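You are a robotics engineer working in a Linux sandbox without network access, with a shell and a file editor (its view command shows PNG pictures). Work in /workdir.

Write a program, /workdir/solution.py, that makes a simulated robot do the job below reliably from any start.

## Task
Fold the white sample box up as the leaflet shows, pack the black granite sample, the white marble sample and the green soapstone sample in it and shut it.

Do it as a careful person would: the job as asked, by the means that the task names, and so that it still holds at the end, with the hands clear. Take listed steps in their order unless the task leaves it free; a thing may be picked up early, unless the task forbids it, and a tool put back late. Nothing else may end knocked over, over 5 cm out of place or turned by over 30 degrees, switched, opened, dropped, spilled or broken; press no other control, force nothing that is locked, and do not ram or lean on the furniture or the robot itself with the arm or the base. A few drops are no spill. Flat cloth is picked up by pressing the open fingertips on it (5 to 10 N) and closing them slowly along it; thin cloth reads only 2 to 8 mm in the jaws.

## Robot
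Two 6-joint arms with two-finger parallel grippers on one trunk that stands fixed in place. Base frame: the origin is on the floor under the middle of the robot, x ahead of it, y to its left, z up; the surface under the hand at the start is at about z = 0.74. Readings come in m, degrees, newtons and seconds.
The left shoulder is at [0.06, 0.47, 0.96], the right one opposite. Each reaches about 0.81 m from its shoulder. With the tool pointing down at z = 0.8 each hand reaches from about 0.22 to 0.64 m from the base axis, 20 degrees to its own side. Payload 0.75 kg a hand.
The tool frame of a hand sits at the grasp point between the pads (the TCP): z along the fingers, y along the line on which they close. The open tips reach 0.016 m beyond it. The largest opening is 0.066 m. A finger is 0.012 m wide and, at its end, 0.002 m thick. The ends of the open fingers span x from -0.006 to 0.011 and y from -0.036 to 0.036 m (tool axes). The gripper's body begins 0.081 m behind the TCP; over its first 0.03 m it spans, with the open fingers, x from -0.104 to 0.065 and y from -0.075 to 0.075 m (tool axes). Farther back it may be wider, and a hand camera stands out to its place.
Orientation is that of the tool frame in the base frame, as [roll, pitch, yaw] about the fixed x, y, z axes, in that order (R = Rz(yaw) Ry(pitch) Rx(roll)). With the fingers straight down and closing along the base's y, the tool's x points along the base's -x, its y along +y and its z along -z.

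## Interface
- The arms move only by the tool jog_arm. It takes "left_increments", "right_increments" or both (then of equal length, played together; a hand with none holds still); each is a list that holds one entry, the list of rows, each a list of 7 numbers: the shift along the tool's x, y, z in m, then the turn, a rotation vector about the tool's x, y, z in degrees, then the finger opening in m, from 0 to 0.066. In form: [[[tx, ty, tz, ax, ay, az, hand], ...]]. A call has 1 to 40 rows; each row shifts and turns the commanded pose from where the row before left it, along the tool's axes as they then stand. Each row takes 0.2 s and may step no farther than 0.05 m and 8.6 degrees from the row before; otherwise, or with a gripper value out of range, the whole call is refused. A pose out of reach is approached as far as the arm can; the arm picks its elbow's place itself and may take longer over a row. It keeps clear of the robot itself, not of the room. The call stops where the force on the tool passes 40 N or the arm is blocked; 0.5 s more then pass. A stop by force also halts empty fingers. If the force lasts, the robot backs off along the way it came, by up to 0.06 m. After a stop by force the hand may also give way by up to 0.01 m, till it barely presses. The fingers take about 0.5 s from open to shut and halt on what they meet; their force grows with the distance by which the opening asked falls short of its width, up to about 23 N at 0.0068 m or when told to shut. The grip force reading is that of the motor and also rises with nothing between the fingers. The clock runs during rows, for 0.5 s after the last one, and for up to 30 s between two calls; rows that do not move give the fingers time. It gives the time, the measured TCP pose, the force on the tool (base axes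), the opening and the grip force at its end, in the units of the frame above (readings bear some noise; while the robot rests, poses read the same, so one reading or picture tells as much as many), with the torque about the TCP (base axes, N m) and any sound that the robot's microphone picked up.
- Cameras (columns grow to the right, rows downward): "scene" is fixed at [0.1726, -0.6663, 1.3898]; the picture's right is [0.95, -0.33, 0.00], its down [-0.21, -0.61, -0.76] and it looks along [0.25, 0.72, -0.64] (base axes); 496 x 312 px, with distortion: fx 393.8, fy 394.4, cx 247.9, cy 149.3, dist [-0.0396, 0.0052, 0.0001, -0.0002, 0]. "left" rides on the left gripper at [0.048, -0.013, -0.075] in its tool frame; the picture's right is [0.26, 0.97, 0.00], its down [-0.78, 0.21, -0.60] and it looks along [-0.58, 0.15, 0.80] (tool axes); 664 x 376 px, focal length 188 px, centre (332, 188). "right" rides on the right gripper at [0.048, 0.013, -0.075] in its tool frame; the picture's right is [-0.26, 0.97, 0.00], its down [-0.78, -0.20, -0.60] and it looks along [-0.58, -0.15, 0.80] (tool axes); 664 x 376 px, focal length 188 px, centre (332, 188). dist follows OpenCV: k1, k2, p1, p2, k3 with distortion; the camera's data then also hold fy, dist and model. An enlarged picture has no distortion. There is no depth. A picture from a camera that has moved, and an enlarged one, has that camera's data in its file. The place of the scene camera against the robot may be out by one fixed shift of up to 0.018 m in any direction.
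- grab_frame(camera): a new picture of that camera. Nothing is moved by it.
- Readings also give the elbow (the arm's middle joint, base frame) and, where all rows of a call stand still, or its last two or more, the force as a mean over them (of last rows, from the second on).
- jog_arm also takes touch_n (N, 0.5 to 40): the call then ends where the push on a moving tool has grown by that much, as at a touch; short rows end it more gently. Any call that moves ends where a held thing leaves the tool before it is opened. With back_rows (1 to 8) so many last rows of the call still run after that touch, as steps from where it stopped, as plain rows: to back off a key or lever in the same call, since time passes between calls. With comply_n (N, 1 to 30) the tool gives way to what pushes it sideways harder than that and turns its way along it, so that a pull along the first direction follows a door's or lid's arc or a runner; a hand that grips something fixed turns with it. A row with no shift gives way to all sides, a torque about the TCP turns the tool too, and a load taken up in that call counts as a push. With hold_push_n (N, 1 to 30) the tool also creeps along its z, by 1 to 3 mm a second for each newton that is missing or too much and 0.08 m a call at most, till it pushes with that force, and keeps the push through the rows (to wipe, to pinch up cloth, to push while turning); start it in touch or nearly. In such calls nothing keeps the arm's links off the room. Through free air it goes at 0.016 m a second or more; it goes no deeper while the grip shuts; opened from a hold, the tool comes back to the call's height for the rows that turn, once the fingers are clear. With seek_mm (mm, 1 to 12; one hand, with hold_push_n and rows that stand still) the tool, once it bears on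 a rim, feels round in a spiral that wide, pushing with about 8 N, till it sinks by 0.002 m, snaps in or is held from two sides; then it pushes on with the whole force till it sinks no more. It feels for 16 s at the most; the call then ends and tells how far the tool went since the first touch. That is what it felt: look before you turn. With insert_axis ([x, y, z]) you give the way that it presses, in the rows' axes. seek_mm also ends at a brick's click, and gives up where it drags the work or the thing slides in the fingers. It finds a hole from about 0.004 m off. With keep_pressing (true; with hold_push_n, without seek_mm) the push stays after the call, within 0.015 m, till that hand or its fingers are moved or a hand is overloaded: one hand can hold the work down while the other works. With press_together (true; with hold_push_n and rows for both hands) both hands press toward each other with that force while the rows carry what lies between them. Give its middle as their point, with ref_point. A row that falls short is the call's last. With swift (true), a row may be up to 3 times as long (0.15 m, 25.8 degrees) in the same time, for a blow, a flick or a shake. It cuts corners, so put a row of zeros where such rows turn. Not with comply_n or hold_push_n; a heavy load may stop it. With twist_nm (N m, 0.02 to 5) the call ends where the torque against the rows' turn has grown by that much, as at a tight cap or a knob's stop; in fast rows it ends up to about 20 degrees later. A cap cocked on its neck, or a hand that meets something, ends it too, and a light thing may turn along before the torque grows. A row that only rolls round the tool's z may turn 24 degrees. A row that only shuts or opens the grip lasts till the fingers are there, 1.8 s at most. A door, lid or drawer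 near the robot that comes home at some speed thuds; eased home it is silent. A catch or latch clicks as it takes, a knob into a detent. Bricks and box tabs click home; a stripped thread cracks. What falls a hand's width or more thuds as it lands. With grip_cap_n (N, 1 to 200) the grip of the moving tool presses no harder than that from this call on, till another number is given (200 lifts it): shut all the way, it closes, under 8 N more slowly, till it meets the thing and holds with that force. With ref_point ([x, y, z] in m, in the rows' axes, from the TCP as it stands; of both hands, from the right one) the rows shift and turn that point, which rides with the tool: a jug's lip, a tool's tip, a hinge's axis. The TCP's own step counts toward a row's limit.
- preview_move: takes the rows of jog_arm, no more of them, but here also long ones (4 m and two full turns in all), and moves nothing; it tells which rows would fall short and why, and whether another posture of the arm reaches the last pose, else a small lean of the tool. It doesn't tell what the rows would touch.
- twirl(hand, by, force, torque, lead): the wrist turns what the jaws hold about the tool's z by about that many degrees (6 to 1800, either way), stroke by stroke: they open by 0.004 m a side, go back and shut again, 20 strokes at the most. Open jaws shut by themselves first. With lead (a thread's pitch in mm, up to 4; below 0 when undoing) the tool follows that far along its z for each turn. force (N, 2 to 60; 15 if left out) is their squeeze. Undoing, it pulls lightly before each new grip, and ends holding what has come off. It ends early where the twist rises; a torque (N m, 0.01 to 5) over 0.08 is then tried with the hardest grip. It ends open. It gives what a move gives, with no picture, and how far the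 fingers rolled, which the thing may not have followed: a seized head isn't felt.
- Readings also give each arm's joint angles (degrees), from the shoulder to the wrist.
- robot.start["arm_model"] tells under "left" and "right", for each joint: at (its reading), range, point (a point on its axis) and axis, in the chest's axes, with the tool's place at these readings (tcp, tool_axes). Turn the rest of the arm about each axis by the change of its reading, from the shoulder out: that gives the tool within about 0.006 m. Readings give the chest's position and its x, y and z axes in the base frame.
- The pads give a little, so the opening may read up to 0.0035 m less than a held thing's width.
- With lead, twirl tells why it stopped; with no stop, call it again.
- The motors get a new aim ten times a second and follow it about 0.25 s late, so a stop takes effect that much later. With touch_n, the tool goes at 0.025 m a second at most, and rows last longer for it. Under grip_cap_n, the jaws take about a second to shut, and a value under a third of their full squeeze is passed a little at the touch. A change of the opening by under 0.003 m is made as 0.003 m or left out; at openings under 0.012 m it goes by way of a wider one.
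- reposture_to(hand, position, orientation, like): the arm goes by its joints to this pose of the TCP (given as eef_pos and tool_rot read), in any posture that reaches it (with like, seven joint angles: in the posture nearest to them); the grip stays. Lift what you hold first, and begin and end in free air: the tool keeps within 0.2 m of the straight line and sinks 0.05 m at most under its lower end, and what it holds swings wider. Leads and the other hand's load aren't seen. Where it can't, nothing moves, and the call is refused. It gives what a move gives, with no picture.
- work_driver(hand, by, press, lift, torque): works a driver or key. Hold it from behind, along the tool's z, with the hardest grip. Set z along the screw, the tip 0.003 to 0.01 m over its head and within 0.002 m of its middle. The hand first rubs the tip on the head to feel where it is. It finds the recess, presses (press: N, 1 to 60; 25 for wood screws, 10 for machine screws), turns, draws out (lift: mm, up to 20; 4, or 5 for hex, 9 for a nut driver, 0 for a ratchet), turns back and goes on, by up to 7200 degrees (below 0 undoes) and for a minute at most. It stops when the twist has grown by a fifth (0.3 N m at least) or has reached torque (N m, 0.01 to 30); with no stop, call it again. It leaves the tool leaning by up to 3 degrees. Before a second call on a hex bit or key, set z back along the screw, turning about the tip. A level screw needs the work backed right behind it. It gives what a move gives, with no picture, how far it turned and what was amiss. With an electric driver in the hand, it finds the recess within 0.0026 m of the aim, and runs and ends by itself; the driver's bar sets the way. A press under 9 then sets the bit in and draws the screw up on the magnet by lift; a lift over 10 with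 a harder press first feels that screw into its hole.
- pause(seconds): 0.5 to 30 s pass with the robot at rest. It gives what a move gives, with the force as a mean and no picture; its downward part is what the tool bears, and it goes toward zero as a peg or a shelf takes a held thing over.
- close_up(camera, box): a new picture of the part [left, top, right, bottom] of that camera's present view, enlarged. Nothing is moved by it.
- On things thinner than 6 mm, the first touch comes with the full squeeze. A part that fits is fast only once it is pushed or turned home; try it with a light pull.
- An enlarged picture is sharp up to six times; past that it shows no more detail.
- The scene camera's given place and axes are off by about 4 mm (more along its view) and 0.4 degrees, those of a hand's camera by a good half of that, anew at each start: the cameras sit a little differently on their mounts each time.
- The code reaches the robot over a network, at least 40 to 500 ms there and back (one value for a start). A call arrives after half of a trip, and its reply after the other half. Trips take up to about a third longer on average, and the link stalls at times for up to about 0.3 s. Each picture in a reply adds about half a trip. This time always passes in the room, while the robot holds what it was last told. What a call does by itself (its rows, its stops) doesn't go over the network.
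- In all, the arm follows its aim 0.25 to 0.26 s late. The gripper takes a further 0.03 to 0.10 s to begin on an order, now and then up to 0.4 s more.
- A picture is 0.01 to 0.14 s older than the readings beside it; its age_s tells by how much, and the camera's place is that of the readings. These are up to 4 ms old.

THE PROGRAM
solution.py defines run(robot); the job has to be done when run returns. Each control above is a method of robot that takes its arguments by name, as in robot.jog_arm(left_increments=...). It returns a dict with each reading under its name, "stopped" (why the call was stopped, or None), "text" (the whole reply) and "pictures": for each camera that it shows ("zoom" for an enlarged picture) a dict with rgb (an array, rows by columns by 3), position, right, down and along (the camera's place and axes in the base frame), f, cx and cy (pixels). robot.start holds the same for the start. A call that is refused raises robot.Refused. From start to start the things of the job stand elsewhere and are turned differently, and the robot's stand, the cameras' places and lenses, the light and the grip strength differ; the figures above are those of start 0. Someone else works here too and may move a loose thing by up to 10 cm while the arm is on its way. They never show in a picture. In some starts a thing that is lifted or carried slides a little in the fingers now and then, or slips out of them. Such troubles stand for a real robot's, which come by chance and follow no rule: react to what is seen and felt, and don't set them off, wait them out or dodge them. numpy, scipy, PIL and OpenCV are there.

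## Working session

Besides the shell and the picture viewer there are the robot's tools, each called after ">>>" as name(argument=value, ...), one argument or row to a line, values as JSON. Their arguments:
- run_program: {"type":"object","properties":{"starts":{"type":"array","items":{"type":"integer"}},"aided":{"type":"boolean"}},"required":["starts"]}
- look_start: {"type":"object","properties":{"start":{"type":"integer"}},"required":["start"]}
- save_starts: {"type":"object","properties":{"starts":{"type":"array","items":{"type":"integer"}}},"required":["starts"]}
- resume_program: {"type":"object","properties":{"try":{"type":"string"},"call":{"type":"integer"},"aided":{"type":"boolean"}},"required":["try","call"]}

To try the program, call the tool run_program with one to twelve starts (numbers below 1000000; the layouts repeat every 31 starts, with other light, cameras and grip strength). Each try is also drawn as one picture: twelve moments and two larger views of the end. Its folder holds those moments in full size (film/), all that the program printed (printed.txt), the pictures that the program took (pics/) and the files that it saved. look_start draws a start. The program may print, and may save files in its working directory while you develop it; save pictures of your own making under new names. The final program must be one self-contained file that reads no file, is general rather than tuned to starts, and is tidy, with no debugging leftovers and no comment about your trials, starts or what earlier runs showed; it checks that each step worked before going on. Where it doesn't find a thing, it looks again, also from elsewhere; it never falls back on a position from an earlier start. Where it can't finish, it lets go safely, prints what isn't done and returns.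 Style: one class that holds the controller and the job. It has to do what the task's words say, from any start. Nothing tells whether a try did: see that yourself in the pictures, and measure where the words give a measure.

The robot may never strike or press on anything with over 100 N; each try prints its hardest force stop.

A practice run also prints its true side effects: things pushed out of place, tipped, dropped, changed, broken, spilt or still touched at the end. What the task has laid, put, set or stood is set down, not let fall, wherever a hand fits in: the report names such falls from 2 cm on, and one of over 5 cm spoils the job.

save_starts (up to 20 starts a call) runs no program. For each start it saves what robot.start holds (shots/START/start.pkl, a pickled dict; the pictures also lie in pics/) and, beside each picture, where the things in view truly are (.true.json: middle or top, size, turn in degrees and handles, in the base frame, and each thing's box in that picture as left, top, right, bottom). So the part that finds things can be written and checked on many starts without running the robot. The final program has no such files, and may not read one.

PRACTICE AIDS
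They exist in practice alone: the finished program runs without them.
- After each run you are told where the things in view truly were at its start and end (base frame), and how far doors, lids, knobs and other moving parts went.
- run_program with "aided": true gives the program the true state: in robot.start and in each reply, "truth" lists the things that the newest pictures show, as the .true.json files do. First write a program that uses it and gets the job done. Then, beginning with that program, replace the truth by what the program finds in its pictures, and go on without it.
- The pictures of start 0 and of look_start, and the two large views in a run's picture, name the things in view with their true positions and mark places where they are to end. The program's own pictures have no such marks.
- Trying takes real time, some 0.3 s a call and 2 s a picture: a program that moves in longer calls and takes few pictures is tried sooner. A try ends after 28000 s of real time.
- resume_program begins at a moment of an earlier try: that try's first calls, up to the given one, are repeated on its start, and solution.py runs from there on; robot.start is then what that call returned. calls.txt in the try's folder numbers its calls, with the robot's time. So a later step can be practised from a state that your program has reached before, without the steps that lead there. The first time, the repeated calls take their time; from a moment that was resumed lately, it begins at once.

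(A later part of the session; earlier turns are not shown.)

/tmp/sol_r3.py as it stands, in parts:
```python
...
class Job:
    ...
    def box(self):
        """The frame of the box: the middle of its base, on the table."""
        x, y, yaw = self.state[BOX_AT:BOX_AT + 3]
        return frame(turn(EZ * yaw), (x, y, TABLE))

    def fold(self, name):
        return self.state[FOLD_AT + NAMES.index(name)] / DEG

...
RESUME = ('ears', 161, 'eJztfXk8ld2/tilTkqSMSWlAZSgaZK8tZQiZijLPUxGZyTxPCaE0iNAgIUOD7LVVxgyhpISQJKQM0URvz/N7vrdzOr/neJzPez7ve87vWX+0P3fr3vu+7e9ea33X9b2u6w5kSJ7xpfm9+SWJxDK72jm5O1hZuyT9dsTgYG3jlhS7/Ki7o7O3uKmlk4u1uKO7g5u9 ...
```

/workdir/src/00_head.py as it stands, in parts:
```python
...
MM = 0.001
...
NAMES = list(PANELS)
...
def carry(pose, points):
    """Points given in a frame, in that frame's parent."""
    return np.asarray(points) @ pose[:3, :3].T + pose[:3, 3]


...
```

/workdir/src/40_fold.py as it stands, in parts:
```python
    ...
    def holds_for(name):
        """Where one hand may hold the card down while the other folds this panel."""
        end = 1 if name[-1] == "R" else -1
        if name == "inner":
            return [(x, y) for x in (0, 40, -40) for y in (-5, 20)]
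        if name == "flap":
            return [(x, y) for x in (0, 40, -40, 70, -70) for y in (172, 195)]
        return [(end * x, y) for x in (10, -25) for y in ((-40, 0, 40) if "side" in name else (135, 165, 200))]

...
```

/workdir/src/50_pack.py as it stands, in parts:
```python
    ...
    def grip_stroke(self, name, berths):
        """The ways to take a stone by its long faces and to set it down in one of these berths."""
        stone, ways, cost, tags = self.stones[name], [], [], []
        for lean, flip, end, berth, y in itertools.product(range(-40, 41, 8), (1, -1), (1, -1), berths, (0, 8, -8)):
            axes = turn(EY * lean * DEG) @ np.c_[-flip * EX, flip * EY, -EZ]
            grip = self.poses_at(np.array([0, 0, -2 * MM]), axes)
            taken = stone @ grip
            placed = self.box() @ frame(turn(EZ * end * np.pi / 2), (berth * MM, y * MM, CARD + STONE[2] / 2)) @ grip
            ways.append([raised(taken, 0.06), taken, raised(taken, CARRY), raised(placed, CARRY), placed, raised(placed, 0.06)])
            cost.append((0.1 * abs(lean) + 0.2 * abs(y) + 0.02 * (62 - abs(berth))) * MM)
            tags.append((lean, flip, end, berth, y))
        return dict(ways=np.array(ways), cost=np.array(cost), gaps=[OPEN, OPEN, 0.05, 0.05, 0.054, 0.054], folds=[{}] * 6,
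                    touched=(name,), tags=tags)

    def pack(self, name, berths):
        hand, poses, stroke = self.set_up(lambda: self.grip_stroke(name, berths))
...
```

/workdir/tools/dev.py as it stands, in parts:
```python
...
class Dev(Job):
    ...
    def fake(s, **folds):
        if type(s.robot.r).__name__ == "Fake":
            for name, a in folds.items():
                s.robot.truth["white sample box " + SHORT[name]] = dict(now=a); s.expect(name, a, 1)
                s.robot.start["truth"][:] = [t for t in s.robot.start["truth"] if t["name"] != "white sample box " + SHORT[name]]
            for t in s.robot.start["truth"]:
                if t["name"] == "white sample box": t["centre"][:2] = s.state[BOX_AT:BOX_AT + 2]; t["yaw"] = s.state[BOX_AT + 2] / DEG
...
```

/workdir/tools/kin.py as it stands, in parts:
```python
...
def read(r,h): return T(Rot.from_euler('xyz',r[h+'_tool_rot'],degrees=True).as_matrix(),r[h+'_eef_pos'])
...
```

```bash
cd /workdir && cat tools/dev.py tools/x8.py tools/b.py tools/fake.py tools/lg.sh tools/raw.sh
```

```text
import pickle
np.set_printoptions(precision=1, suppress=True, linewidth=200)
SHORT = {"front": "front wall", "top": "wall top", "inner": "inner wall", "back": "back wall", "lid": "lid", "flap": "lid flap"}
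for _e, _w in (("R", "right"), ("L", "left")):
    SHORT.update({"side" + _e: _w + " side", "front ear" + _e: _w + " front ear", "back ear" + _e: _w + " back ear", "wing" + _e: _w + " lid wing"})


LOG = open("log.txt", "w")
def log(*a): print(*a, file=LOG, flush=True)


class Spy:
    def __init__(s, robot):
        s.r, s.start, s.Refused, s.n, s.truth, s.job, s.last = robot, robot.start, robot.Refused, 0, {}, None, {}
        s.rec = []; s.keep(robot.start)
    def keep(s, r):
        s.fresh = set()
        for t in r.get("truth") or []:
            s.truth[t["name"]] = t; s.fresh.add(t["name"])
        if "t" in r: s.t = r["t"]
    def __getattr__(s, name):
        def call(**k):
            r = getattr(s.r, name)(**k); s.n += 1; s.keep(r)
            import sys
            f, who = sys._getframe(1), []
            while f and len(who) < 2:
                if f.f_code.co_name not in ("play", "move_both", "take", "run", "<module>", "<dictcomp>", "<listcomp>"): who.append((f.f_code.co_name, f.f_lineno))
                f = f.f_back
            o = f"{s.n} t{s.t:.0f} " + (f"{who[1][0]}:{who[1][1]} {who[0][0]}" if len(who) > 1 else "")
            j = s.job
            for h in HANDS:
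                if h + "_increments" in k and j is not None:
                    back = np.linalg.inv(j.box()); q = j.solve(h, j.read_pose(r, h))[0]
                    tip = carry(back @ j.true_chain(h, q)[0], TIP); want = carry(back @ j.true_chain(h, j.goal[h])[0], TIP)
                    s.rec.append(dict(n=s.n, h=h, q=q, cmd=j.solve(h, j.command[h])[0], goal=j.goal[h].copy(), load=j.load[h].copy(), head=j.heading[h].copy(), band=j.band[h].copy(), F=r[h + "_wrist_force"], M=r[h + "_moment"], stopped=r["stopped"], gap=r[h + "_finger_gap"], grip=r[h + "_grip_force"]))
                    fm = lambda v: ",".join("%.0f" % x for x in v)
                    o += f" {h[0].upper()} tip {fm(tip / MM)} miss {fm((tip - want) / MM)} F {fm(back[:3, :3] @ r[h + '_wrist_force'])} g{r[h + '_finger_gap'] / MM:.1f}"
            if "camera" in k: o += " " + k["camera"]
            now = {n: s.truth["white sample box " + w]["now"] for n, w in SHORT.items() if "white sample box " + w in s.fresh}
            o += "".join(f" {n}={v:.1f}" for n, v in now.items() if abs(v - s.last.get(n, 0)) > .8)
            s.last.update({n: v for n, v in now.items() if abs(v - s.last.get(n, 0)) > .8})
            b = s.truth.get("white sample box")
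            if b and (b["centre"][:2], b["yaw"], b["tilt"]) != s.last.get("box"):
                s.last["box"] = (b["centre"][:2], b["yaw"], b["tilt"]); o += f" box {b['centre'][0] * 1e3:.0f},{b['centre'][1] * 1e3:.0f},{b['yaw'] % 360:.0f}" + (f" tilt{b['tilt']}" if b["tilt"] else "")
            extra = [l for l in r["text"].split("\n") if l and l != "taken" and not l.startswith(("left_", "right_", "chest", "t:", "stops so far", "left joints", "right joints"))]
            log(o, ("!! " + " | ".join(extra)[:200]) if extra else "")
            return r
        return call


class Dev(Job):
    def __init__(s, robot):
        s.views, s.marks = [], {}
        super().__init__(Spy(robot)); s.robot.job = s
    def true_folds(s):
        return {n: s.robot.truth["white sample box " + w]["now"] for n, w in SHORT.items() if "white sample box " + w in s.robot.fresh}
    def true_box(s):
        b = s.robot.truth.get("white sample box")
        return b and (b["centre"], b["yaw"], b["tilt"])
    def box_from_truth(s):
        c, yaw, _ = s.true_box()
        s.doubt(BOX_AT, .002, c[0]); s.doubt(BOX_AT + 1, .002, c[1]); s.doubt(BOX_AT + 2, .6 * DEG, yaw * DEG)
    def sync(s, h):
        """folds from truth"""
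        s.doubt_box(.004, 1.2 * DEG)
        v = s.take(h)
        for n, a in s.true_folds().items(): s.expect(n, a, 1.)
        s.observe(v)
        c, yaw, _ = s.true_box()
        if np.hypot(*(s.state[BOX_AT:BOX_AT + 2] - c[:2])) > .008: log("  LOST BOX"); s.box_from_truth()
    def find_again(s, h):
        s.fake(); s.sync(h); s.things()
    def things(s):
        for n, t in s.robot.truth.items():
            if n.endswith(" sample") and "goal" not in n: s.stones[n] = frame(turn(EZ * (t["yaw"] + 90) * DEG), t["centre"])
        t = s.robot.truth.get("leaflet")
        if t:
            R = turn(EZ * t["yaw"] * DEG)
            s.leaflet = frame(R @ turn(EX * 63 * DEG), np.array(t["centre"]) + R @ (0, -.0965, -.133))
    def take(s, camera):
        v = super().take(camera)
        s.views.append(dict(n=s.robot.n, view={k: v[k] for k in v if k not in ("smooth", "blue", "grey", "warmth", "masked")}, state=s.state.copy(), cov=s.cov.copy(), truth=s.true_folds(), box=s.true_box(), joints=dict(s.joints), gaps={h: s.opening(h) for h in HANDS}))
        return v
    def say(s, tag, h=None):
        o = f"{s.robot.n} t{s.robot.t:.0f} {tag}"
        if h:
            back = np.linalg.inv(s.box()); want = s.true_chain(h, s.goal[h])[0]
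            o += f" tip {carry(back @ s.tool(h), TIP) / MM} miss {back[:3, :3] @ s.miss(h, want) / MM} F {(back[:3, :3] @ s.force(h)).round()} g {s.opening(h) / MM:.1f}"
        print(o, {k: v for k, v in s.true_folds().items() if abs(v) > .5}, s.true_box() if s.true_box() != getattr(s, "lastbox", 0) else "")
        s.lastbox = s.true_box()
    def mark(s, name):
        keep = {k: v for k, v in s.__dict__.items() if k not in ("robot", "views", "reply", "marks", "edges", "skin")}
        s.marks[name] = (s.robot.n, pickle.dumps(keep)); print("MARK", name, s.robot.n)
    def dump(s):
        keep = {k: v for k, v in s.__dict__.items() if k not in ("robot", "views", "reply", "marks")}
        pickle.dump(dict(start={k: v for k, v in s.robot.start.items()}, views=s.views, rec=s.robot.rec, keep=keep, marks=s.marks), open("log.pkl", "wb"))
    def look(s, h, pose=None):
        if pose is not None: s.travel(h, pose)
        v = s.take(h)
        if s.opening(h) > .06:
            a, b = s.adjust(v, s.finger_points, s.measure_fingers, (14, 8, 4, 3))
        a, b = s.observe(v)
    def cal(s):
        s.box_from_truth(); s.first_x = s.state[BOX_AT]; s.things()
        for h in ("right", "left"):
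            s.park(OTHER[h]); m = -MIRROR[h]
            for p, c in (((-.03, -.10 * m, .13), EX), ((-.06, -.04 * m, .07), EY)):
                p = carry(np.linalg.inv(s.box()), s.box()[:3, 3] + p) / MM
                s.look(h, s.auto(h, [p], OPEN, closing=c)(*p))
    def fake(s, **folds):
        if type(s.robot.r).__name__ == "Fake":
            for name, a in folds.items():
                s.robot.truth["white sample box " + SHORT[name]] = dict(now=a); s.expect(name, a, 1)
                s.robot.start["truth"][:] = [t for t in s.robot.start["truth"] if t["name"] != "white sample box " + SHORT[name]]
            for t in s.robot.start["truth"]:
                if t["name"] == "white sample box": t["centre"][:2] = s.state[BOX_AT:BOX_AT + 2]; t["yaw"] = s.state[BOX_AT + 2] / DEG
    def observe(s, v):
        a, b = super().observe(v)
        log("   seen", a.sum(), b.sum(), s.state[BOX_AT:BOX_AT + 3] / (MM, MM, DEG), {n: round(s.fold(n)) for n in NAMES if abs(s.fold(n)) > 2})
        return a, b
    def auto(s, h, tips, gap=0, want=(0, 0, -1), closing=None, weight=.02, local=TIP, near=(), far=(), spare=0.):
        """best constant attitude for tips (box mm)"""
        axes = s.attitudes(70, 10, 12); R = s.box()[:3, :3]
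        if closing is not None:
            z = axes[::12, :, 2]; c = R @ np.array(closing, float); y = unit(c - z * (z @ c)[:, None])
            axes = np.concatenate([np.stack([np.cross(k * y, z), k * y, z], -1) for k in (1, -1)])
        room = np.min([s.room(h, s.poses_at(s.spot(*p), axes, local), gap, near, far, spare) for p in tips], 0)
        q = s.readings_for(h, s.poses_at(s.spot(*tips[0]), axes, local))[0]
        score = np.minimum(room, .012) - weight * np.arccos(np.clip(axes[:, :, 2] @ R @ unit(want), -1, 1)) - .001 * np.abs(q[:, 5] - s.goal[h][5]) - (room < 0)
        k = score.argmax(); log("  auto", h, "room %.0f" % (room[k] / MM), "z", (R.T @ axes[k][:, 2]) * 10, "y", (R.T @ axes[k][:, 1]) * 10)
        return lambda *p: s.poses_at(s.spot(*p), axes[k], local)


def run(robot):
    import base64, zlib
    if RESUME:
        job = Exp.__new__(Exp)
        job.__dict__.update(pickle.loads(zlib.decompress(base64.b64decode(RESUME[2]))))
        job.robot, job.views, job.marks, job.edges = Spy(robot), [], {}, job.model_edges()
        job.skin = job.model_skin()
        c = job.hand_corners(OPEN); c = c[c[:, 2] < -.02]; job.hull = c[ConvexHull(c).vertices]
        for k, v in dict(stones={}, holding=None, first_x=.4).items(): job.__dict__.setdefault(k, v)
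        job.robot.n, job.reply, job.robot.job = RESUME[1], robot.start, job
    else:
        job = Exp(robot)
    try:
        stages = job.STAGES[job.STAGES.index(RESUME[0]) + 1:] if RESUME else job.STAGES
        for name in stages:
            getattr(job, name)()
            job.note(job.robot.pause(seconds=.5)); job.mark(name)
    except Trouble as e:
        print("TROUBLE", e); log("TROUBLE", e)
    finally:
        job.dump()


class Exp(Dev):
    STAGES = ["cal", "sides", "ears", "wall", "clamped", "tucked", "wiggled", "pressed", "wings", "packed", "lifted", "closed"]
    STEP = 2
    def stand(s, name, least):
        for attempt in range(4):
            log("==", name, s.edge_height(name) / MM)
            if s.fold("front" if name == "inner" else name) > least: break
            if s.edge_height(name) < .0065:
                h = s.pinch(name); s.fake(**{name: 13})
            else:
                h = s.hook(name); s.fake(**(dict(front=47, top=25, inner=25) if name == "inner" else {name: least + 10}))
                if "side" in name: s.fake(**{"front ear" + name[-1]: -40, "back ear" + name[-1]: -40})
            s.sync(h)
    def sides(s):
        order = sorted(("sideL", "sideR"), key=lambda n: -s.crease(n)[0, 3])
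        for k, n in enumerate(order):
            s.station([s.lift_stroke(m, {m: 12}) for m in order[k:]] + [s.pinch_stroke(n)])
            s.stand(n, 78)
    def ears(s):
        order = ["front earR", "front earL", "back earL", "back earR"]
        s.station([s.ear_stroke(n) for n in order])
        for n in order:
            h = s.poke(lambda: s.ear_stroke(n)); s.fake(**{n: 78}); s.sync(h)
    def wall(s):
        s.stand("inner", 40)
    def clamped(s):
        s.STEP = 1
        lid = "left" if s.box()[1, 1] > 0 else "right"
        near, far = sorted(("sideL", "sideR"), key=lambda n: s.crease(n)[0, 3])
        s.clamp(far); s.let_go(); s.sync(lid)
        s.clamp(near, [lid]); s.expect(near, 90, 2)
    def tucked(s):
        s.STEP = 3
        h = s.tuck(); s.fake(front=90, top=90, inner=90); s.sync(h)
    def wiggled(s): pass
    def pressed(s):
        s.let_go()
        h, p, _ = s.set_up(lambda: s.press_stroke([(0, -67, 48)]))
        for f in (8, 16, 26): s.move(h, [p[1]] * 2, .005, push=-f * EZ)
        s.move(h, [p[1], p[0]], .01); s.sync(h); s.things()
    def packed(s):
        berths = list(BERTHS)
        for n in sorted(s.stones, key=lambda n: s.stones[n][1, 3]):
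            h, st = s.pack(n, berths)
            x = carry(np.linalg.inv(s.box()) @ s.tool(h), TIP)[0] / MM
            b = min(berths, key=lambda b: abs(b - x)); berths.remove(b)
            if type(s.robot.r).__name__ == "Fake":
                for t in s.robot.start["truth"]:
                    if t["name"] == n: t["centre"] = list(s.spot(b, 0, 12)); t["yaw"] = s.state[BOX_AT + 2] / DEG
            s.sync(h); s.things(); log(n, carry(np.linalg.inv(s.box()), s.stones[n][:3, 3]) / MM)
    def wings(s):
        s.STEP = 4
        order = ["wingL", "wingR", "flap"]
        s.station([s.lift_stroke(m, {m: 12}) for m in order] + [s.pinch_stroke(m) for m in order[:2]])
        for n in order: s.stand(n, 55)
    def lifted(s):
        s.STEP = 1
        h = s.lift_lid(); s.fake(back=24); s.sync(h)
    def closed(s):
        s.STEP = 1
        h = s.shut(); s.sync(h)
"""b.py x2 [run mark]: builds solution.py for an experiment, optionally resuming after a marked stage."""
import sys,glob,pickle,zlib,base64,py_compile
src="".join(open(f).read() for f in sorted(glob.glob('/workdir/src/*.py')))
res=None
if len(sys.argv)>2:
    r,_,st=sys.argv[2].partition('_'); d=glob.glob(f'/workdir/runs/{int(r):03d}_start{st or "*"}')[0]
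    n,b=pickle.load(open(d+'/log.pkl','rb'))['marks'][sys.argv[3]]
    res=(sys.argv[3],n,base64.b64encode(zlib.compress(b)).decode()); print('resume',d,'call',n)
open('/workdir/solution.py','w').write(src+open('/workdir/tools/dev.py').read()+open(f'/workdir/tools/{sys.argv[1]}.py').read()+f"\nRESUME = {res!r}\n")
py_compile.compile('/workdir/solution.py',doraise=True)
"""A kinematic stand-in for dry runs: finds crashes and reach errors without the simulator."""
import sys,pickle,json,runpy,numpy as np
from scipy.spatial.transform import Rotation as R
class Fake:
    Refused=RuntimeError
    def __init__(s,n):
        s.start=pickle.load(open(f'/workdir/shots/{n}/start.pkl','rb'));T={}
        for c in ['scene','left','right']:
            for t in json.load(open(f'/workdir/shots/{n}/pics/000_{c}.true.json'))['things']: T[t['name']]=t
        s.start['truth']=list(T.values());s.r=dict(s.start);s.r['text']=''
    def jog_arm(s,**k):
        s.r=dict(s.r)
        for h in ('left','right'):
            if h+'_increments' in k:
                p=np.array(s.r[h+'_eef_pos']);q=R.from_euler('xyz',s.r[h+'_tool_rot'],degrees=True)
                for w in k[h+'_increments'][0]:
                    p=p+q.apply(w[:3]);q=q*R.from_rotvec(w[3:6],degrees=True);s.r[h+'_finger_gap']=w[6]
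                s.r[h+'_eef_pos']=list(p);s.r[h+'_tool_rot']=list(q.as_euler('xyz',degrees=True));n=len(k[h+'_increments'][0])
        s.r['t']+=.7+.2*n
        return s.r
    def pause(s,**k): return s.r
    def grab_frame(s,camera):
        p=dict(s.start['pictures'][camera]);p['rgb']=p['rgb']*0+128
        return dict(text='',pictures={camera:p},stopped=None)
    def close_up(s,camera,box): return dict(text='',pictures={'zoom':s.grab_frame(camera)['pictures'][camera]},stopped=None)
if __name__=='__main__':
    import os;os.chdir('/tmp');runpy.run_path('/workdir/solution.py')['run'](Fake(int(sys.argv[1])))
#!/bin/bash
# compact log: lg.sh run[_startS] [from] [to]
r=$1; [[ $r == *_* ]] && d=/workdir/runs/$(printf %03d ${r%_*})_start${r#*_} || d=$(ls -d /workdir/runs/$(printf %03d $r)_* | head -1)
sed -E 's/^([0-9]+) t[0-9]+ [a-zA-Z_]+:[0-9]+ (move|drive)?/\1/; s/\{.*//; s/ \(the readings.*//; s/the force on the tool passed its limit/F/' $d/log.txt | awk -v a=${2:-0} -v b=${3:-99999} '$1+0>0{n=$1+0} n>=a&&n<=b' | grep -E "=|choose|roll|!!|TROUB|LOST|box |drive|#" | sed 's/  */ /g' | cut -c1-150
#!/bin/bash
r=$1; [[ $r == *_* ]] && d=/workdir/runs/$(printf %03d ${r%_*})_start${r#*_} || d=$(ls -d /workdir/runs/$(printf %03d $r)_* | head -1)
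sed -E 's/^([0-9]+) t[0-9]+ [a-zA-Z_]+:[0-9]+ (move|drive)?/\1/; s/\{.*//; s/ \(the readings.*//; s/the force on the tool passed its limit/F/; s/ ear/E/g; s/tip //g' $d/log.txt | awk -v a=${2:-0} -v b=${3:-99999} '$1+0>0{n=$1+0} n>=a&&n<=b' | grep -vE "^[0-9]+(set_up|sync|_run_code)( left| right)? *$" | sed 's/  */ /g' | cut -c1-${4:-170}
```

```bash
cd /workdir && python3 tools/b.py x8 38 wiggled && time python3 tools/fake.py 0 2>&1 | tail -12
```

```text
resume /workdir/runs/038_start0 call 212
MARK pressed 221
TROUBLE the hands have no room to work on the box
real	1m57.582s
user	1m40.652s
sys	0m11.911s
```

```bash
cd /workdir && grep -E "choose|station|worth|==|TROUB" /tmp/log.txt | cut -c1-200 | head -50
```

```text
  choose left [  0.   0. -10.] room 50.2 False False
   worth here 0.54, best 1.00
   worth here 1.00, best 1.00
   worth here 1.00, best 1.00
   worth here 0.00, best 1.00
   worth here 1.00, best 1.00
  station [ 371.   58. -141.] [ 480.   50. -201.] 3.54 4.51
  choose right (0, -27, -1, 0) room 18.6 False False
== wingL 0.6086635961684017
  choose right (-12, 0, -1, 0) room 8.1 [ 25. 135.   3.] [-5.1  2.3 -8.3]
== wingL 8.493083963584501
  choose right (-12, 0, -1, 0) room 8.1 [ 25. 135.   3.] [-5.1  2.3 -8.3]
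== wingL 34.12189035231372
== wingR 0.33001865602833025
  choose right (32, -16, 1, 0) room 1.7 [-25. 135.   3.] [-2.7  6.9 -6.7]
== wingR 8.493083963584501
  choose right (12, 0, 1, 0) room 4.5 [-25. 135.   3.] [-2.7  6.9 -6.7]
== wingR 34.12189035231372
== flap 0.7741111031442927
  choose right (0, 16, -1, 0) room -3.0 [-25. 135.   3.] [-2.7  6.9 -6.7]
   worth here 1.00, best 1.00
  station [ 480.   50. -201.] [ 480.   50. -201.] -8.00 0.80
  choose right (0, -27, 1, 0) room 16.8 False False
  choose right (0, 0, -1, 0) room -3.9 [ 70. 172.   3.] [-3.9  4.7 -7.9]
   worth here 1.00, best 1.00
  station [ 480.   50. -201.] [ 480.   50. -201.] -8.00 0.80
  choose right (0, -27, 1, 0) room 16.8 False False
  choose right (0, 0, -1, 0) room -3.9 [ 70. 172.   3.] [-3.9  4.7 -7.9]
   worth here 1.00, best 1.00
  station [ 480.   50. -201.] [ 480.   50. -201.] -8.00 0.80
  choose right (0, -27, 1, 0) room 16.8 False False
  choose right (0, 0, -1, 0) room -3.9 [ 70. 172.   3.] [-3.9  4.7 -7.9]
   worth here 1.00, best 1.00
  station [ 480.   50. -201.] [ 480.   50. -201.] -8.00 0.80
  choose right (0, -27, 1, 0) room 16.8 False False
  choose right (0, 0, -1, 0) room -3.9 [ 70. 172.   3.] [-3.9  4.7 -7.9]
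   worth here 1.00, best 1.00
  station [ 480.   50. -201.] [ 480.   50. -201.] -8.00 0.80
  choose right (0, -27, 1, 0) room 16.8 False False
TROUBLE the hands have no room to work on the box
```

```bash
cd /workdir && python3 - <<'E'
import re
p='tools/dev.py'; s=open(p).read()
s=s.replace("""        job.robot.n, job.reply, job.robot.job = RESUME[1], robot.start, job
""","""        job.robot.n, job.reply, job.robot.job = RESUME[1], robot.start, job
        job.fake(**{n: job.fold(n) for n in NAMES[1:]})
""")
open(p,'w').write(s)
p='src/40_fold.py'; s=open(p).read()
s=s.replace("for x in (0, 40, -40, 70, -70) for y in (172, 195)]","for x in (0, 40, -40, 70, -70) for y in (135, 165, 195)]")
open(p,'w').write(s)
E
python3 tools/b.py x8 38 wiggled && time python3 tools/fake.py 0 2>&1 | tail -12; grep -E "choose|station|worth|==|TROUB" /tmp/log.txt | cut -c1-200 | head -50
```

```text
resume /workdir/runs/038_start0 call 212
MARK pressed 221
MARK wings 293
MARK packed 341
MARK lifted 356
MARK closed 387
  choose left [  0.   0. -10.] room 50.2 False False
   worth here 1.00, best 1.00
   worth here 1.00, best 1.00
   worth here 1.00, best 1.00
   worth here 1.00, best 1.00
   worth here 1.00, best 1.00
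  station [ 415.8   38.4 -179.6] [ 415.8   38.4 -179.6] 5.00 5.00
== wingL 0.6086635961684017
  choose right (-12, 0, 1, 0) room 5.9 [ 25. 135.   3.] [-4.   2.  -8.9]
== wingL 8.493083963584501
  choose right (-32, 0, 1, 0) room 12.4 [ 25. 135.   3.] [-4.   2.  -8.9]
== wingL 34.12189035231372
== wingR 0.33001865602833025
  choose right (12, 0, -1, 0) room 6.9 [-25. 135.   3.] [ 0.   7.4 -6.7]
== wingR 8.493083963584501
  choose right (12, 0, -1, 0) room 6.9 [-25. 135.   3.] [ 0.   7.4 -6.7]
== wingR 34.12189035231372
== flap 0.7741111031442927
  choose right (35, 0, -1, 0) room 8.7 [ 70. 135.   3.] [-4.   2.  -8.9]
== flap 8.927739769987175
  choose right (0, 0, -1, 0) room 10.6 [ 70. 135.   3.] [-4.   2.  -8.9]
== flap 34.54796178621966
  choose right (16, 1, 1, 0, 0) room 30.4 False False
  choose left (-8, 1, 1, -62, 0) room 2.3 False False
  choose left (-8, 1, 1, -62, 0) room 0.4 False False
  choose right (-25, -9, -1) room 10.6 [-40. -68.  48.] [  0.   0. -10.]
  choose right [-0.  -7.4 -6.7] room 7.9 [-40. -68.  48.] [ 0.   4.1 -9.1]
  choose left [ 4.9  8.  -3.4] room 0.7 False False
real	0m38.295s
user	0m40.224s
sys	0m3.417s
```

>>> resume_program(
  try="038_start0",
  call=212,
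  aided=true,
)

```text
start 0: the program ran to its end; ended at 765 s after 123 calls; force stops 1, the hardest at 44 N; side effects: none; picture: runs/039_start0/film.png
truly, at the start (base frame, m): white sample box middle [0.371, 0.058, 0.741], turned -141.0 degrees; black granite sample middle [0.372, 0.325, 0.749], turned -87.0 degrees; white sample box inside top [0.372, 0.057, 0.743], turned -141.0 degrees; white marble sample middle [0.488, 0.417, 0.749], turned -115.0 degrees; green soapstone sample middle [0.522, -0.314, 0.749], turned -177.0 degrees; white sample box right back ear middle [0.326, -0.099, 0.741], turned to 0.0 degrees (shut 90.0, open 0.0); white sample box back wall middle [0.431, -0.015, 0.741], turned to -0.0 degrees (shut 90.0, open 0.0); white sample box right side middle [0.267, -0.026, 0.741], turned to 0.0 degrees (shut 90.0, open 0.0); white sample box right lid wing middle [0.392, -0.164, 0.741], turned to 0.0 degrees (shut 90.0, open 0.0); white sample box lid middle [0.487, -0.084, 0.741], turned to -0.0 degrees (shut 90.0, open 0.0); white sample box right front ear middle [0.206, 0.049, 0.741], turned to -0.0 degrees (shut 90.0, open 0.0); white sample box front wall middle [0.312, 0.132, 0.741], turned to -0.0 degrees (shut 90.0, open 0.0); white sample box left front ear middle [0.414, 0.218, 0.741], turned to -0.0 degrees (shut 90.0, open 0.0); white sample box wall top middle [0.295, 0.152, 0.741], turned to -0.0 degrees (shut 90.0, open 0.0); white sample box left back ear middle [0.534, 0.07, 0.741], turned to 0.0 degrees (shut 90.0, open 0.0); white sample box left side middle [0.475, 0.143, 0.741], turned to 0.0 degrees (shut 90.0, open 0.0)
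truly, at the end (base frame, m): white sample box middle [0.416, 0.044, 0.741], turned -177.0 degrees; black granite sample middle [0.356, 0.042, 0.752], turned -177.0 degrees; white sample box inside top [0.416, 0.042, 0.743], turned -177.0 degrees; green soapstone sample middle [0.417, 0.04, 0.752], turned -178.0 degrees; white sample box right side middle [0.305, 0.038, 0.764], turned to 89.7 degrees (shut 90.0, open 0.0); white sample box right back ear middle [0.333, -0.033, 0.764], turned to 80.7 degrees (shut 90.0, open 0.0); white sample box wall top middle [0.413, 0.112, 0.787], turned to 89.3 degrees (shut 90.0, open 0.0); white sample box inner wall middle [0.413, 0.109, 0.765], turned to 89.8 degrees (shut 90.0, open 0.0); white sample box front wall middle [0.412, 0.116, 0.764], turned to 89.3 degrees (shut 90.0, open 0.0); white sample box back wall middle [0.421, -0.05, 0.742], turned to 0.0 degrees (shut 90.0, open 0.0); white sample box left back ear middle [0.507, -0.026, 0.764], turned to 75.3 degrees (shut 90.0, open 0.0); white sample box left side middle [0.528, 0.05, 0.764], turned to 89.1 degrees (shut 90.0, open 0.0); white sample box right lid wing middle [0.313, -0.148, 0.757], turned to 70.8 degrees (shut 90.0, open 0.0); white sample box lid middle [0.425, -0.139, 0.742], turned to -0.0 degrees (shut 90.0, open 0.0); white sample box left lid wing middle [0.536, -0.136, 0.758], turned to 78.1 degrees (shut 90.0, open 0.0); white sample box lid flap middle [0.429, -0.215, 0.757], turned to 56.9 degrees (shut 90.0, open 0.0)
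truly, parts that move: white sample box right back ear turns from 90 (shut) to 0 (open) degrees: 0 at the start, 0 to 80.7 on the way, 80.7 at the end; white sample box back wall turns from 90 (shut) to 0 (open) degrees: -0 at the start, -0.1 to -0 on the way, 0 at the end; white sample box right side turns from 90 (shut) to 0 (open) degrees: 0 at the start, 0 to 90 on the way, 89.7 at the end; white sample box right lid wing turns from 90 (shut) to 0 (open) degrees: 0 at the start, 0 to 139.3 on the way, 70.8 at the end; white sample box lid turns from 90 (shut) to 0 (open) degrees: -0 at the start, -0 to 0.3 on the way, -0 at the end; white sample box right front ear turns from 90 (shut) to 0 (open) degrees: -0 at the start, -0 to 102.9 on the way, 89.6 at the end; white sample box front wall turns from 90 (shut) to 0 (open) degrees: -0 at the start, -0 to 91.2 on the way, 89.3 at the end; white sample box left front ear turns from 90 (shut) to 0 (open) degrees: -0 at the start, -0 to 98.1 on the way, 89.6 at the end
MARK pressed 223
MARK wings 305
TROUBLE the hands have no room to work on the box
```

```bash
cd /workdir && tools/lg.sh 39 | head -120
```

```text
213 R tip 110,-4,8 miss -0,-1,1 F -6,-9,-4 g2.2 front=89.5 top=77.9 inner=101.0 sideR=89.8 front earR=89.6 back earR=80.7 sideL=88.6 front earL=89.6 b
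 choose left [ 0. 0. -10.] room 50.2 False False
218 L tip 3,-70,49 miss 3,-3,1 F 9,-7,14 g0.0 front=90.6 top=81.5 inner=97.5 front earL=90.8 !! heard: click, click
219 L tip 3,-70,48 miss 3,-3,0 F 6,-5,20 g0.0 top=84.8 inner=94.3 
220 L tip 3,-70,48 miss 3,-3,-0 F 7,-6,28 g0.0 top=89.2 inner=89.9 
221 L tip -1,-68,77 miss -1,-1,-1 F 0,-0,-5 g0.0 front=89.3 front earL=89.6 box 419,36,180 
== wingL 0.6029667951088502
 choose right (-32, -8, 1, 0) room 12.5 [ 25. 135. 3.] [-4. 2. -8.9]
 roll -2.6 grip 0.3 force 31
 roll -2.4 grip 0.1 force 34
236 R tip -112,219,5 miss 1,-0,-1 F -17,-5,23 g60.8 wingL=13.0 
 roll 5.1 grip 13.3 force 36
237 R tip -110,219,10 miss 1,-0,-1 F -24,-11,21 g59.0 wingL=29.5 
 roll 14.9 grip 13.1 force 39
238 R tip -104,222,12 miss 4,2,-3 F -20,-9,21 g43.9 wingL=19.1 box 419,36,179 
 roll 26.3 grip 0.1 force 43
== wingL 11.329752615577338
 choose right (-12, 0, 1, 0) room 8.0 [ 20.7 128.2 3. ] [-4.1 2. -8.9]
246 R tip -93,195,26 miss 3,-0,-1 F -5,-1,-3 g42.1 wingL=77.0 
247 R tip -74,195,20 miss 3,0,-2 F -16,-9,-2 g31.3 wingL=135.6 
248 R tip -70,196,16 miss 4,1,-2 F -14,-7,-0 g27.0 wingL=152.8 
249 R tip -77,199,77 miss 2,4,-6 F 1,-0,-5 g26.3 wingL=78.2 
== wingL 36.398171588717055
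== wingR -0.10147232529089667
 choose right (12, 0, -1, 0) room 6.9 [-25. 135. 3.] [-0.1 7.4 -6.7]
 roll -2.3 grip 0.0 force 23
262 R tip 114,198,4 miss 1,3,-1 F 10,5,24 g57.2 wingR=12.0 
 roll 4.9 grip 12.3 force 24
263 R tip 112,198,10 miss 1,3,-1 F 14,8,27 g55.4 wingR=28.2 
 roll 15.2 grip 12.7 force 22
264 R tip 109,197,14 miss 1,2,-1 F 16,10,28 g52.6 wingR=46.7 
 roll 26.9 grip 13.3 force 19
265 R tip 117,197,18 miss 9,2,2 F 9,9,13 g62.6 wingR=18.5 box 421,37,180 
== wingR 11.30672967774271
 choose right (12, 0, -1, 0) room 6.9 [-22.9 135.8 3. ] [-0. 7.4 -6.7]
271 R tip 117,196,5 miss -2,1,1 F 9,6,4 g46.1 wingR=19.6 
272 R tip 101,196,24 miss 5,1,-3 F 10,5,2 g42.5 wingR=63.6 
273 R tip 80,195,23 miss 3,0,-0 F 9,6,7 g31.0 wingR=121.9 
274 R tip 76,195,18 miss 2,0,-0 F 10,5,6 g27.7 wingR=139.3 
275 R tip 82,195,79 miss 3,-0,-4 F 1,1,-6 g27.0 wingR=70.8 
== wingR 34.55174218093848
== flap -1.7092718394392525
 choose right (35, 0, -1, 0) room 7.7 [ 70. 135. 3.] [-2.1 2.1 -9.6]
 roll -2.9 grip 0.0 force 24
287 R tip -34,257,3 miss 1,1,-1 F 7,13,26 g55.8 flap=11.3 
 roll 4.4 grip 12.8 force 23
288 R tip -34,255,8 miss 1,1,-1 F 10,15,25 g54.4 flap=26.5 
 roll 14.3 grip 13.2 force 23
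289 R tip -34,252,13 miss 1,2,-1 F 14,18,29 g51.5 flap=44.9 
 roll 26.3 grip 12.2 force 20
290 R tip -37,259,17 miss -2,9,2 F -5,-2,-2 g56.5 flap=17.8 box 419,39,181 !! stopped in row 2 (right hand): F at 44 N
291 R tip -32,248,40 miss 3,-2,-5 F -9,-7,-5 g65.9 box 419,40,181 
== flap 8.98204640980782
 choose right (0, 0, -1, 0) room 10.1 [ 70. 135. 3.] [-4. 2.1 -8.9]
300 R tip -1,245,25 miss -1,5,-1 F 8,11,0 g44.3 flap=56.0 box 417,42,182 
301 R tip -4,231,23 miss -4,11,-0 F 7,12,8 g33.1 flap=88.3 box 416,44,183 
302 R tip -4,225,20 miss -4,7,0 F 8,12,7 g29.2 flap=112.8 box 415,44,183 
303 R tip -0,228,79 miss -0,5,-4 F 1,1,-5 g28.1 flap=56.9 
== flap 30.982705149716793
 choose right (16, 1, 1, 0, 0) room 27.7 False False
317set_gap R tip -0,4,5 miss -0,4,-4 F 1,1,6 g54.0 box 416,44,183 
 choose left (0, 1, 1, 62, 0) room 2.8 False False
 choose left (0, 1, 1, -62, 0) room -4.1 False False
 choose left (0, -27, -1, 0) room -3.3 False False
TROUBLE the hands have no room to work on the box
```

View /workdir/runs/039_start0/film.png

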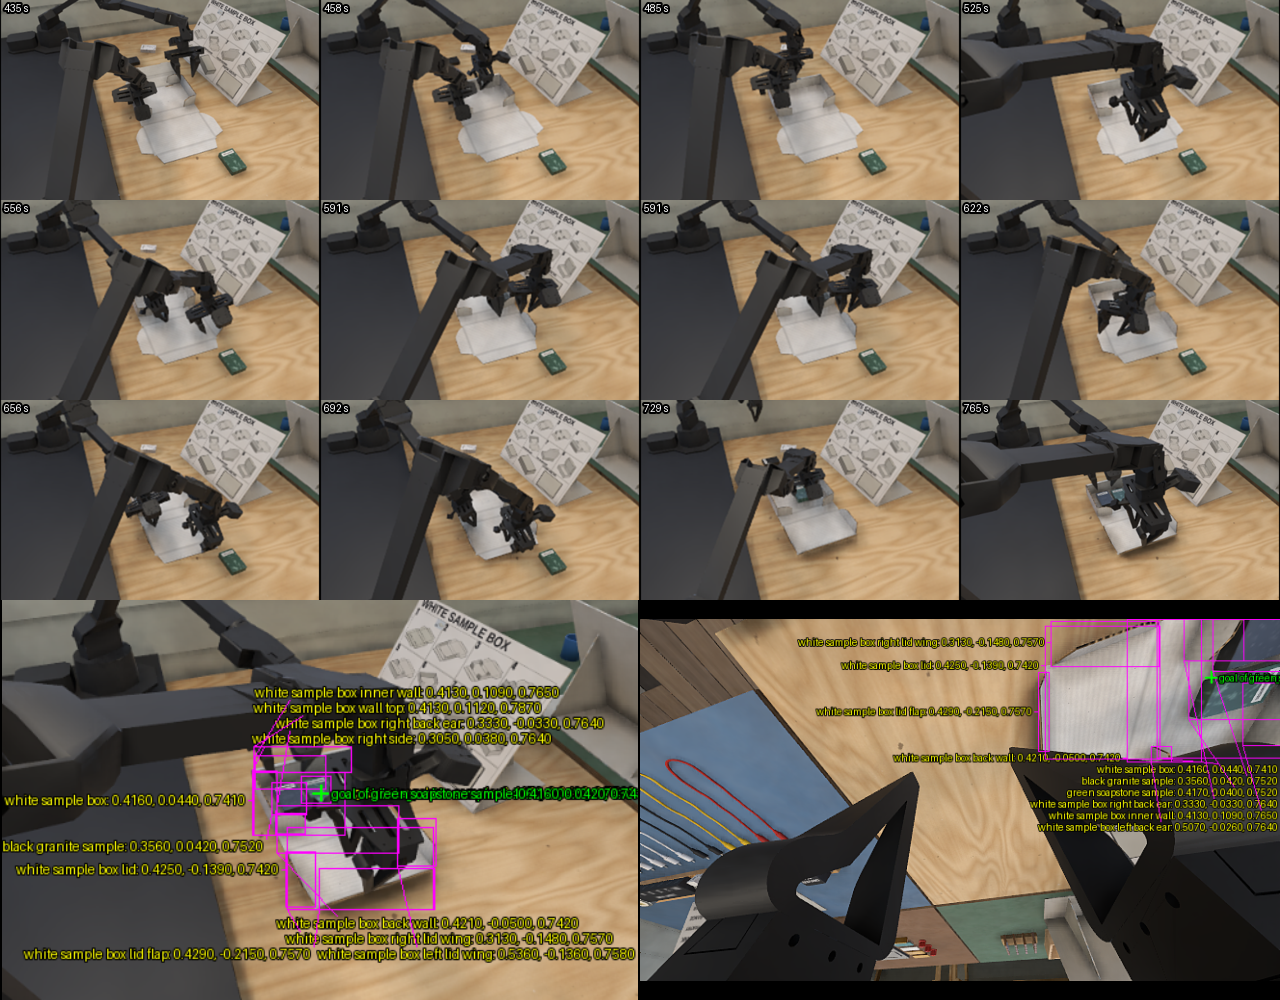

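```bash
cd /workdir && (head -3 runs/039_start0/calls.txt; tail -3 runs/039_start0/calls.txt) | cut -c1-150; python3 - <<'E'
p='src/50_pack.py'; s=open(p).read()
s=s.replace("""                    touched=(name,), tags=tags)

    def pack""","""                    touched=(name, *filter(self.packed_in, self.stones)), tags=tags)

    def packed_in(self, name):
        x, y, _ = carry(np.linalg.inv(self.box()), self.stones[name][:3, 3]) / MM
        return abs(x) < 95 and abs(y) < 55

    def pack""")
open(p,'w').write(s)
E
python3 tools/b.py x8 39 wings && time python3 tools/fake.py 0 2>&1 | tail -12; grep -E "choose|station|worth|==|TROUB" /tmp/log.txt | cut -c1-200 | head -50
```

```text
1 1.9 s jog_arm
2 4.9 s jog_arm
3 5.1 s grab_frame
333 761.9 s jog_arm
334 764.2 s jog_arm
335 764.4 s grab_frame
resume /workdir/runs/039_start0 call 305
MARK packed 353
MARK lifted 368
MARK closed 399
  choose right (16, 1, 1, 0, 0) room 27.7 False False
  choose left (0, 1, 1, 0, 0) room 39.0 False False
  choose left (0, 1, 1, 0, 0) room 39.0 False False
  choose right (0, -9, -1) room 7.8 [-40. -68.  48.] [  0.   0. -10.]
  choose right [-0.3 -7.4 -6.7] room 8.1 [-40. -68.  48.] [ 0.2  4.1 -9.1]
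  choose left [ 0.4  9.5 -3.1] room 2.7 False False
real	0m8.218s
user	0m9.983s
sys	0m0.656s
```

>>> resume_program(
  try="039_start0",
  call=305,
  aided=true,
)

```text
start 0: the program ran to its end; ended at 882 s after 89 calls; force stops 1, the hardest at 44 N; side effects: none; picture: runs/040_start0/film.png
truly, at the start (base frame, m): white sample box middle [0.371, 0.058, 0.741], turned -141.0 degrees; black granite sample middle [0.372, 0.325, 0.749], turned -87.0 degrees; white sample box inside top [0.372, 0.057, 0.743], turned -141.0 degrees; white marble sample middle [0.488, 0.417, 0.749], turned -115.0 degrees; green soapstone sample middle [0.522, -0.314, 0.749], turned -177.0 degrees; white sample box right back ear middle [0.326, -0.099, 0.741], turned to 0.0 degrees (shut 90.0, open 0.0); white sample box back wall middle [0.431, -0.015, 0.741], turned to -0.0 degrees (shut 90.0, open 0.0); white sample box right side middle [0.267, -0.026, 0.741], turned to 0.0 degrees (shut 90.0, open 0.0); white sample box right lid wing middle [0.392, -0.164, 0.741], turned to 0.0 degrees (shut 90.0, open 0.0); white sample box lid middle [0.487, -0.084, 0.741], turned to -0.0 degrees (shut 90.0, open 0.0); white sample box right front ear middle [0.206, 0.049, 0.741], turned to -0.0 degrees (shut 90.0, open 0.0); white sample box front wall middle [0.312, 0.132, 0.741], turned to -0.0 degrees (shut 90.0, open 0.0); white sample box left front ear middle [0.414, 0.218, 0.741], turned to -0.0 degrees (shut 90.0, open 0.0); white sample box wall top middle [0.295, 0.152, 0.741], turned to -0.0 degrees (shut 90.0, open 0.0); white sample box left back ear middle [0.534, 0.07, 0.741], turned to 0.0 degrees (shut 90.0, open 0.0); white sample box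 left side middle [0.475, 0.143, 0.741], turned to 0.0 degrees (shut 90.0, open 0.0)
truly, at the end (base frame, m): white sample box middle [0.413, 0.044, 0.741], turned -176.0 degrees; black granite sample middle [0.353, 0.04, 0.752], turned -176.0 degrees; white sample box inside top [0.413, 0.042, 0.743], turned -176.0 degrees; white marble sample middle [0.475, 0.056, 0.752], turned -175.0 degrees; green soapstone sample middle [0.526, -0.317, 0.749], turned -177.0 degrees; white sample box wall top middle [0.408, 0.112, 0.787], turned to 89.4 degrees (shut 90.0, open 0.0); white sample box front wall middle [0.408, 0.115, 0.764], turned to 89.3 degrees (shut 90.0, open 0.0); white sample box inner wall middle [0.408, 0.108, 0.765], turned to 89.7 degrees (shut 90.0, open 0.0); white sample box right front ear middle [0.325, 0.106, 0.764], turned to 89.6 degrees (shut 90.0, open 0.0); white sample box right side middle [0.302, 0.036, 0.764], turned to 89.7 degrees (shut 90.0, open 0.0); white sample box left side middle [0.524, 0.051, 0.764], turned to 89.1 degrees (shut 90.0, open 0.0); white sample box right back ear middle [0.332, -0.035, 0.764], turned to 80.6 degrees (shut 90.0, open 0.0); white sample box back wall middle [0.419, -0.051, 0.742], turned to 1.9 degrees (shut 90.0, open 0.0); white sample box left back ear middle [0.505, -0.025, 0.764], turned to 75.7 degrees (shut 90.0, open 0.0); white sample box lid middle [0.424, -0.114, 0.796], turned to 50.3 degrees (shut 90.0, open 0.0); white sample box right lid wing middle [0.311, -0.111, 0.808], turned to 70.7 degrees (shut 90.0, open 0.0)
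truly, parts that move: white sample box right back ear turns from 90 (shut) to 0 (open) degrees: 0 at the start, 0 to 80.7 on the way, 80.6 at the end; white sample box back wall turns from 90 (shut) to 0 (open) degrees: -0 at the start, -0.1 to 15.4 on the way, 1.9 at the end; white sample box right side turns from 90 (shut) to 0 (open) degrees: 0 at the start, 0 to 89.9 on the way, 89.7 at the end; white sample box right lid wing turns from 90 (shut) to 0 (open) degrees: 0 at the start, 0 to 139.3 on the way, 70.7 at the end; white sample box lid turns from 90 (shut) to 0 (open) degrees: -0 at the start, -0 to 102.3 on the way, 50.3 at the end; white sample box right front ear turns from 90 (shut) to 0 (open) degrees: -0 at the start, -0 to 90.1 on the way, 89.6 at the end; white sample box front wall turns from 90 (shut) to 0 (open) degrees: -0 at the start, -0 to 90.6 on the way, 89.3 at the end; white sample box left front ear turns from 90 (shut) to 0 (open) degrees: -0 at the start, -0 to 90.9 on the way, 89.6 at the end
MARK packed 346
MARK lifted 361
MARK closed 394
```

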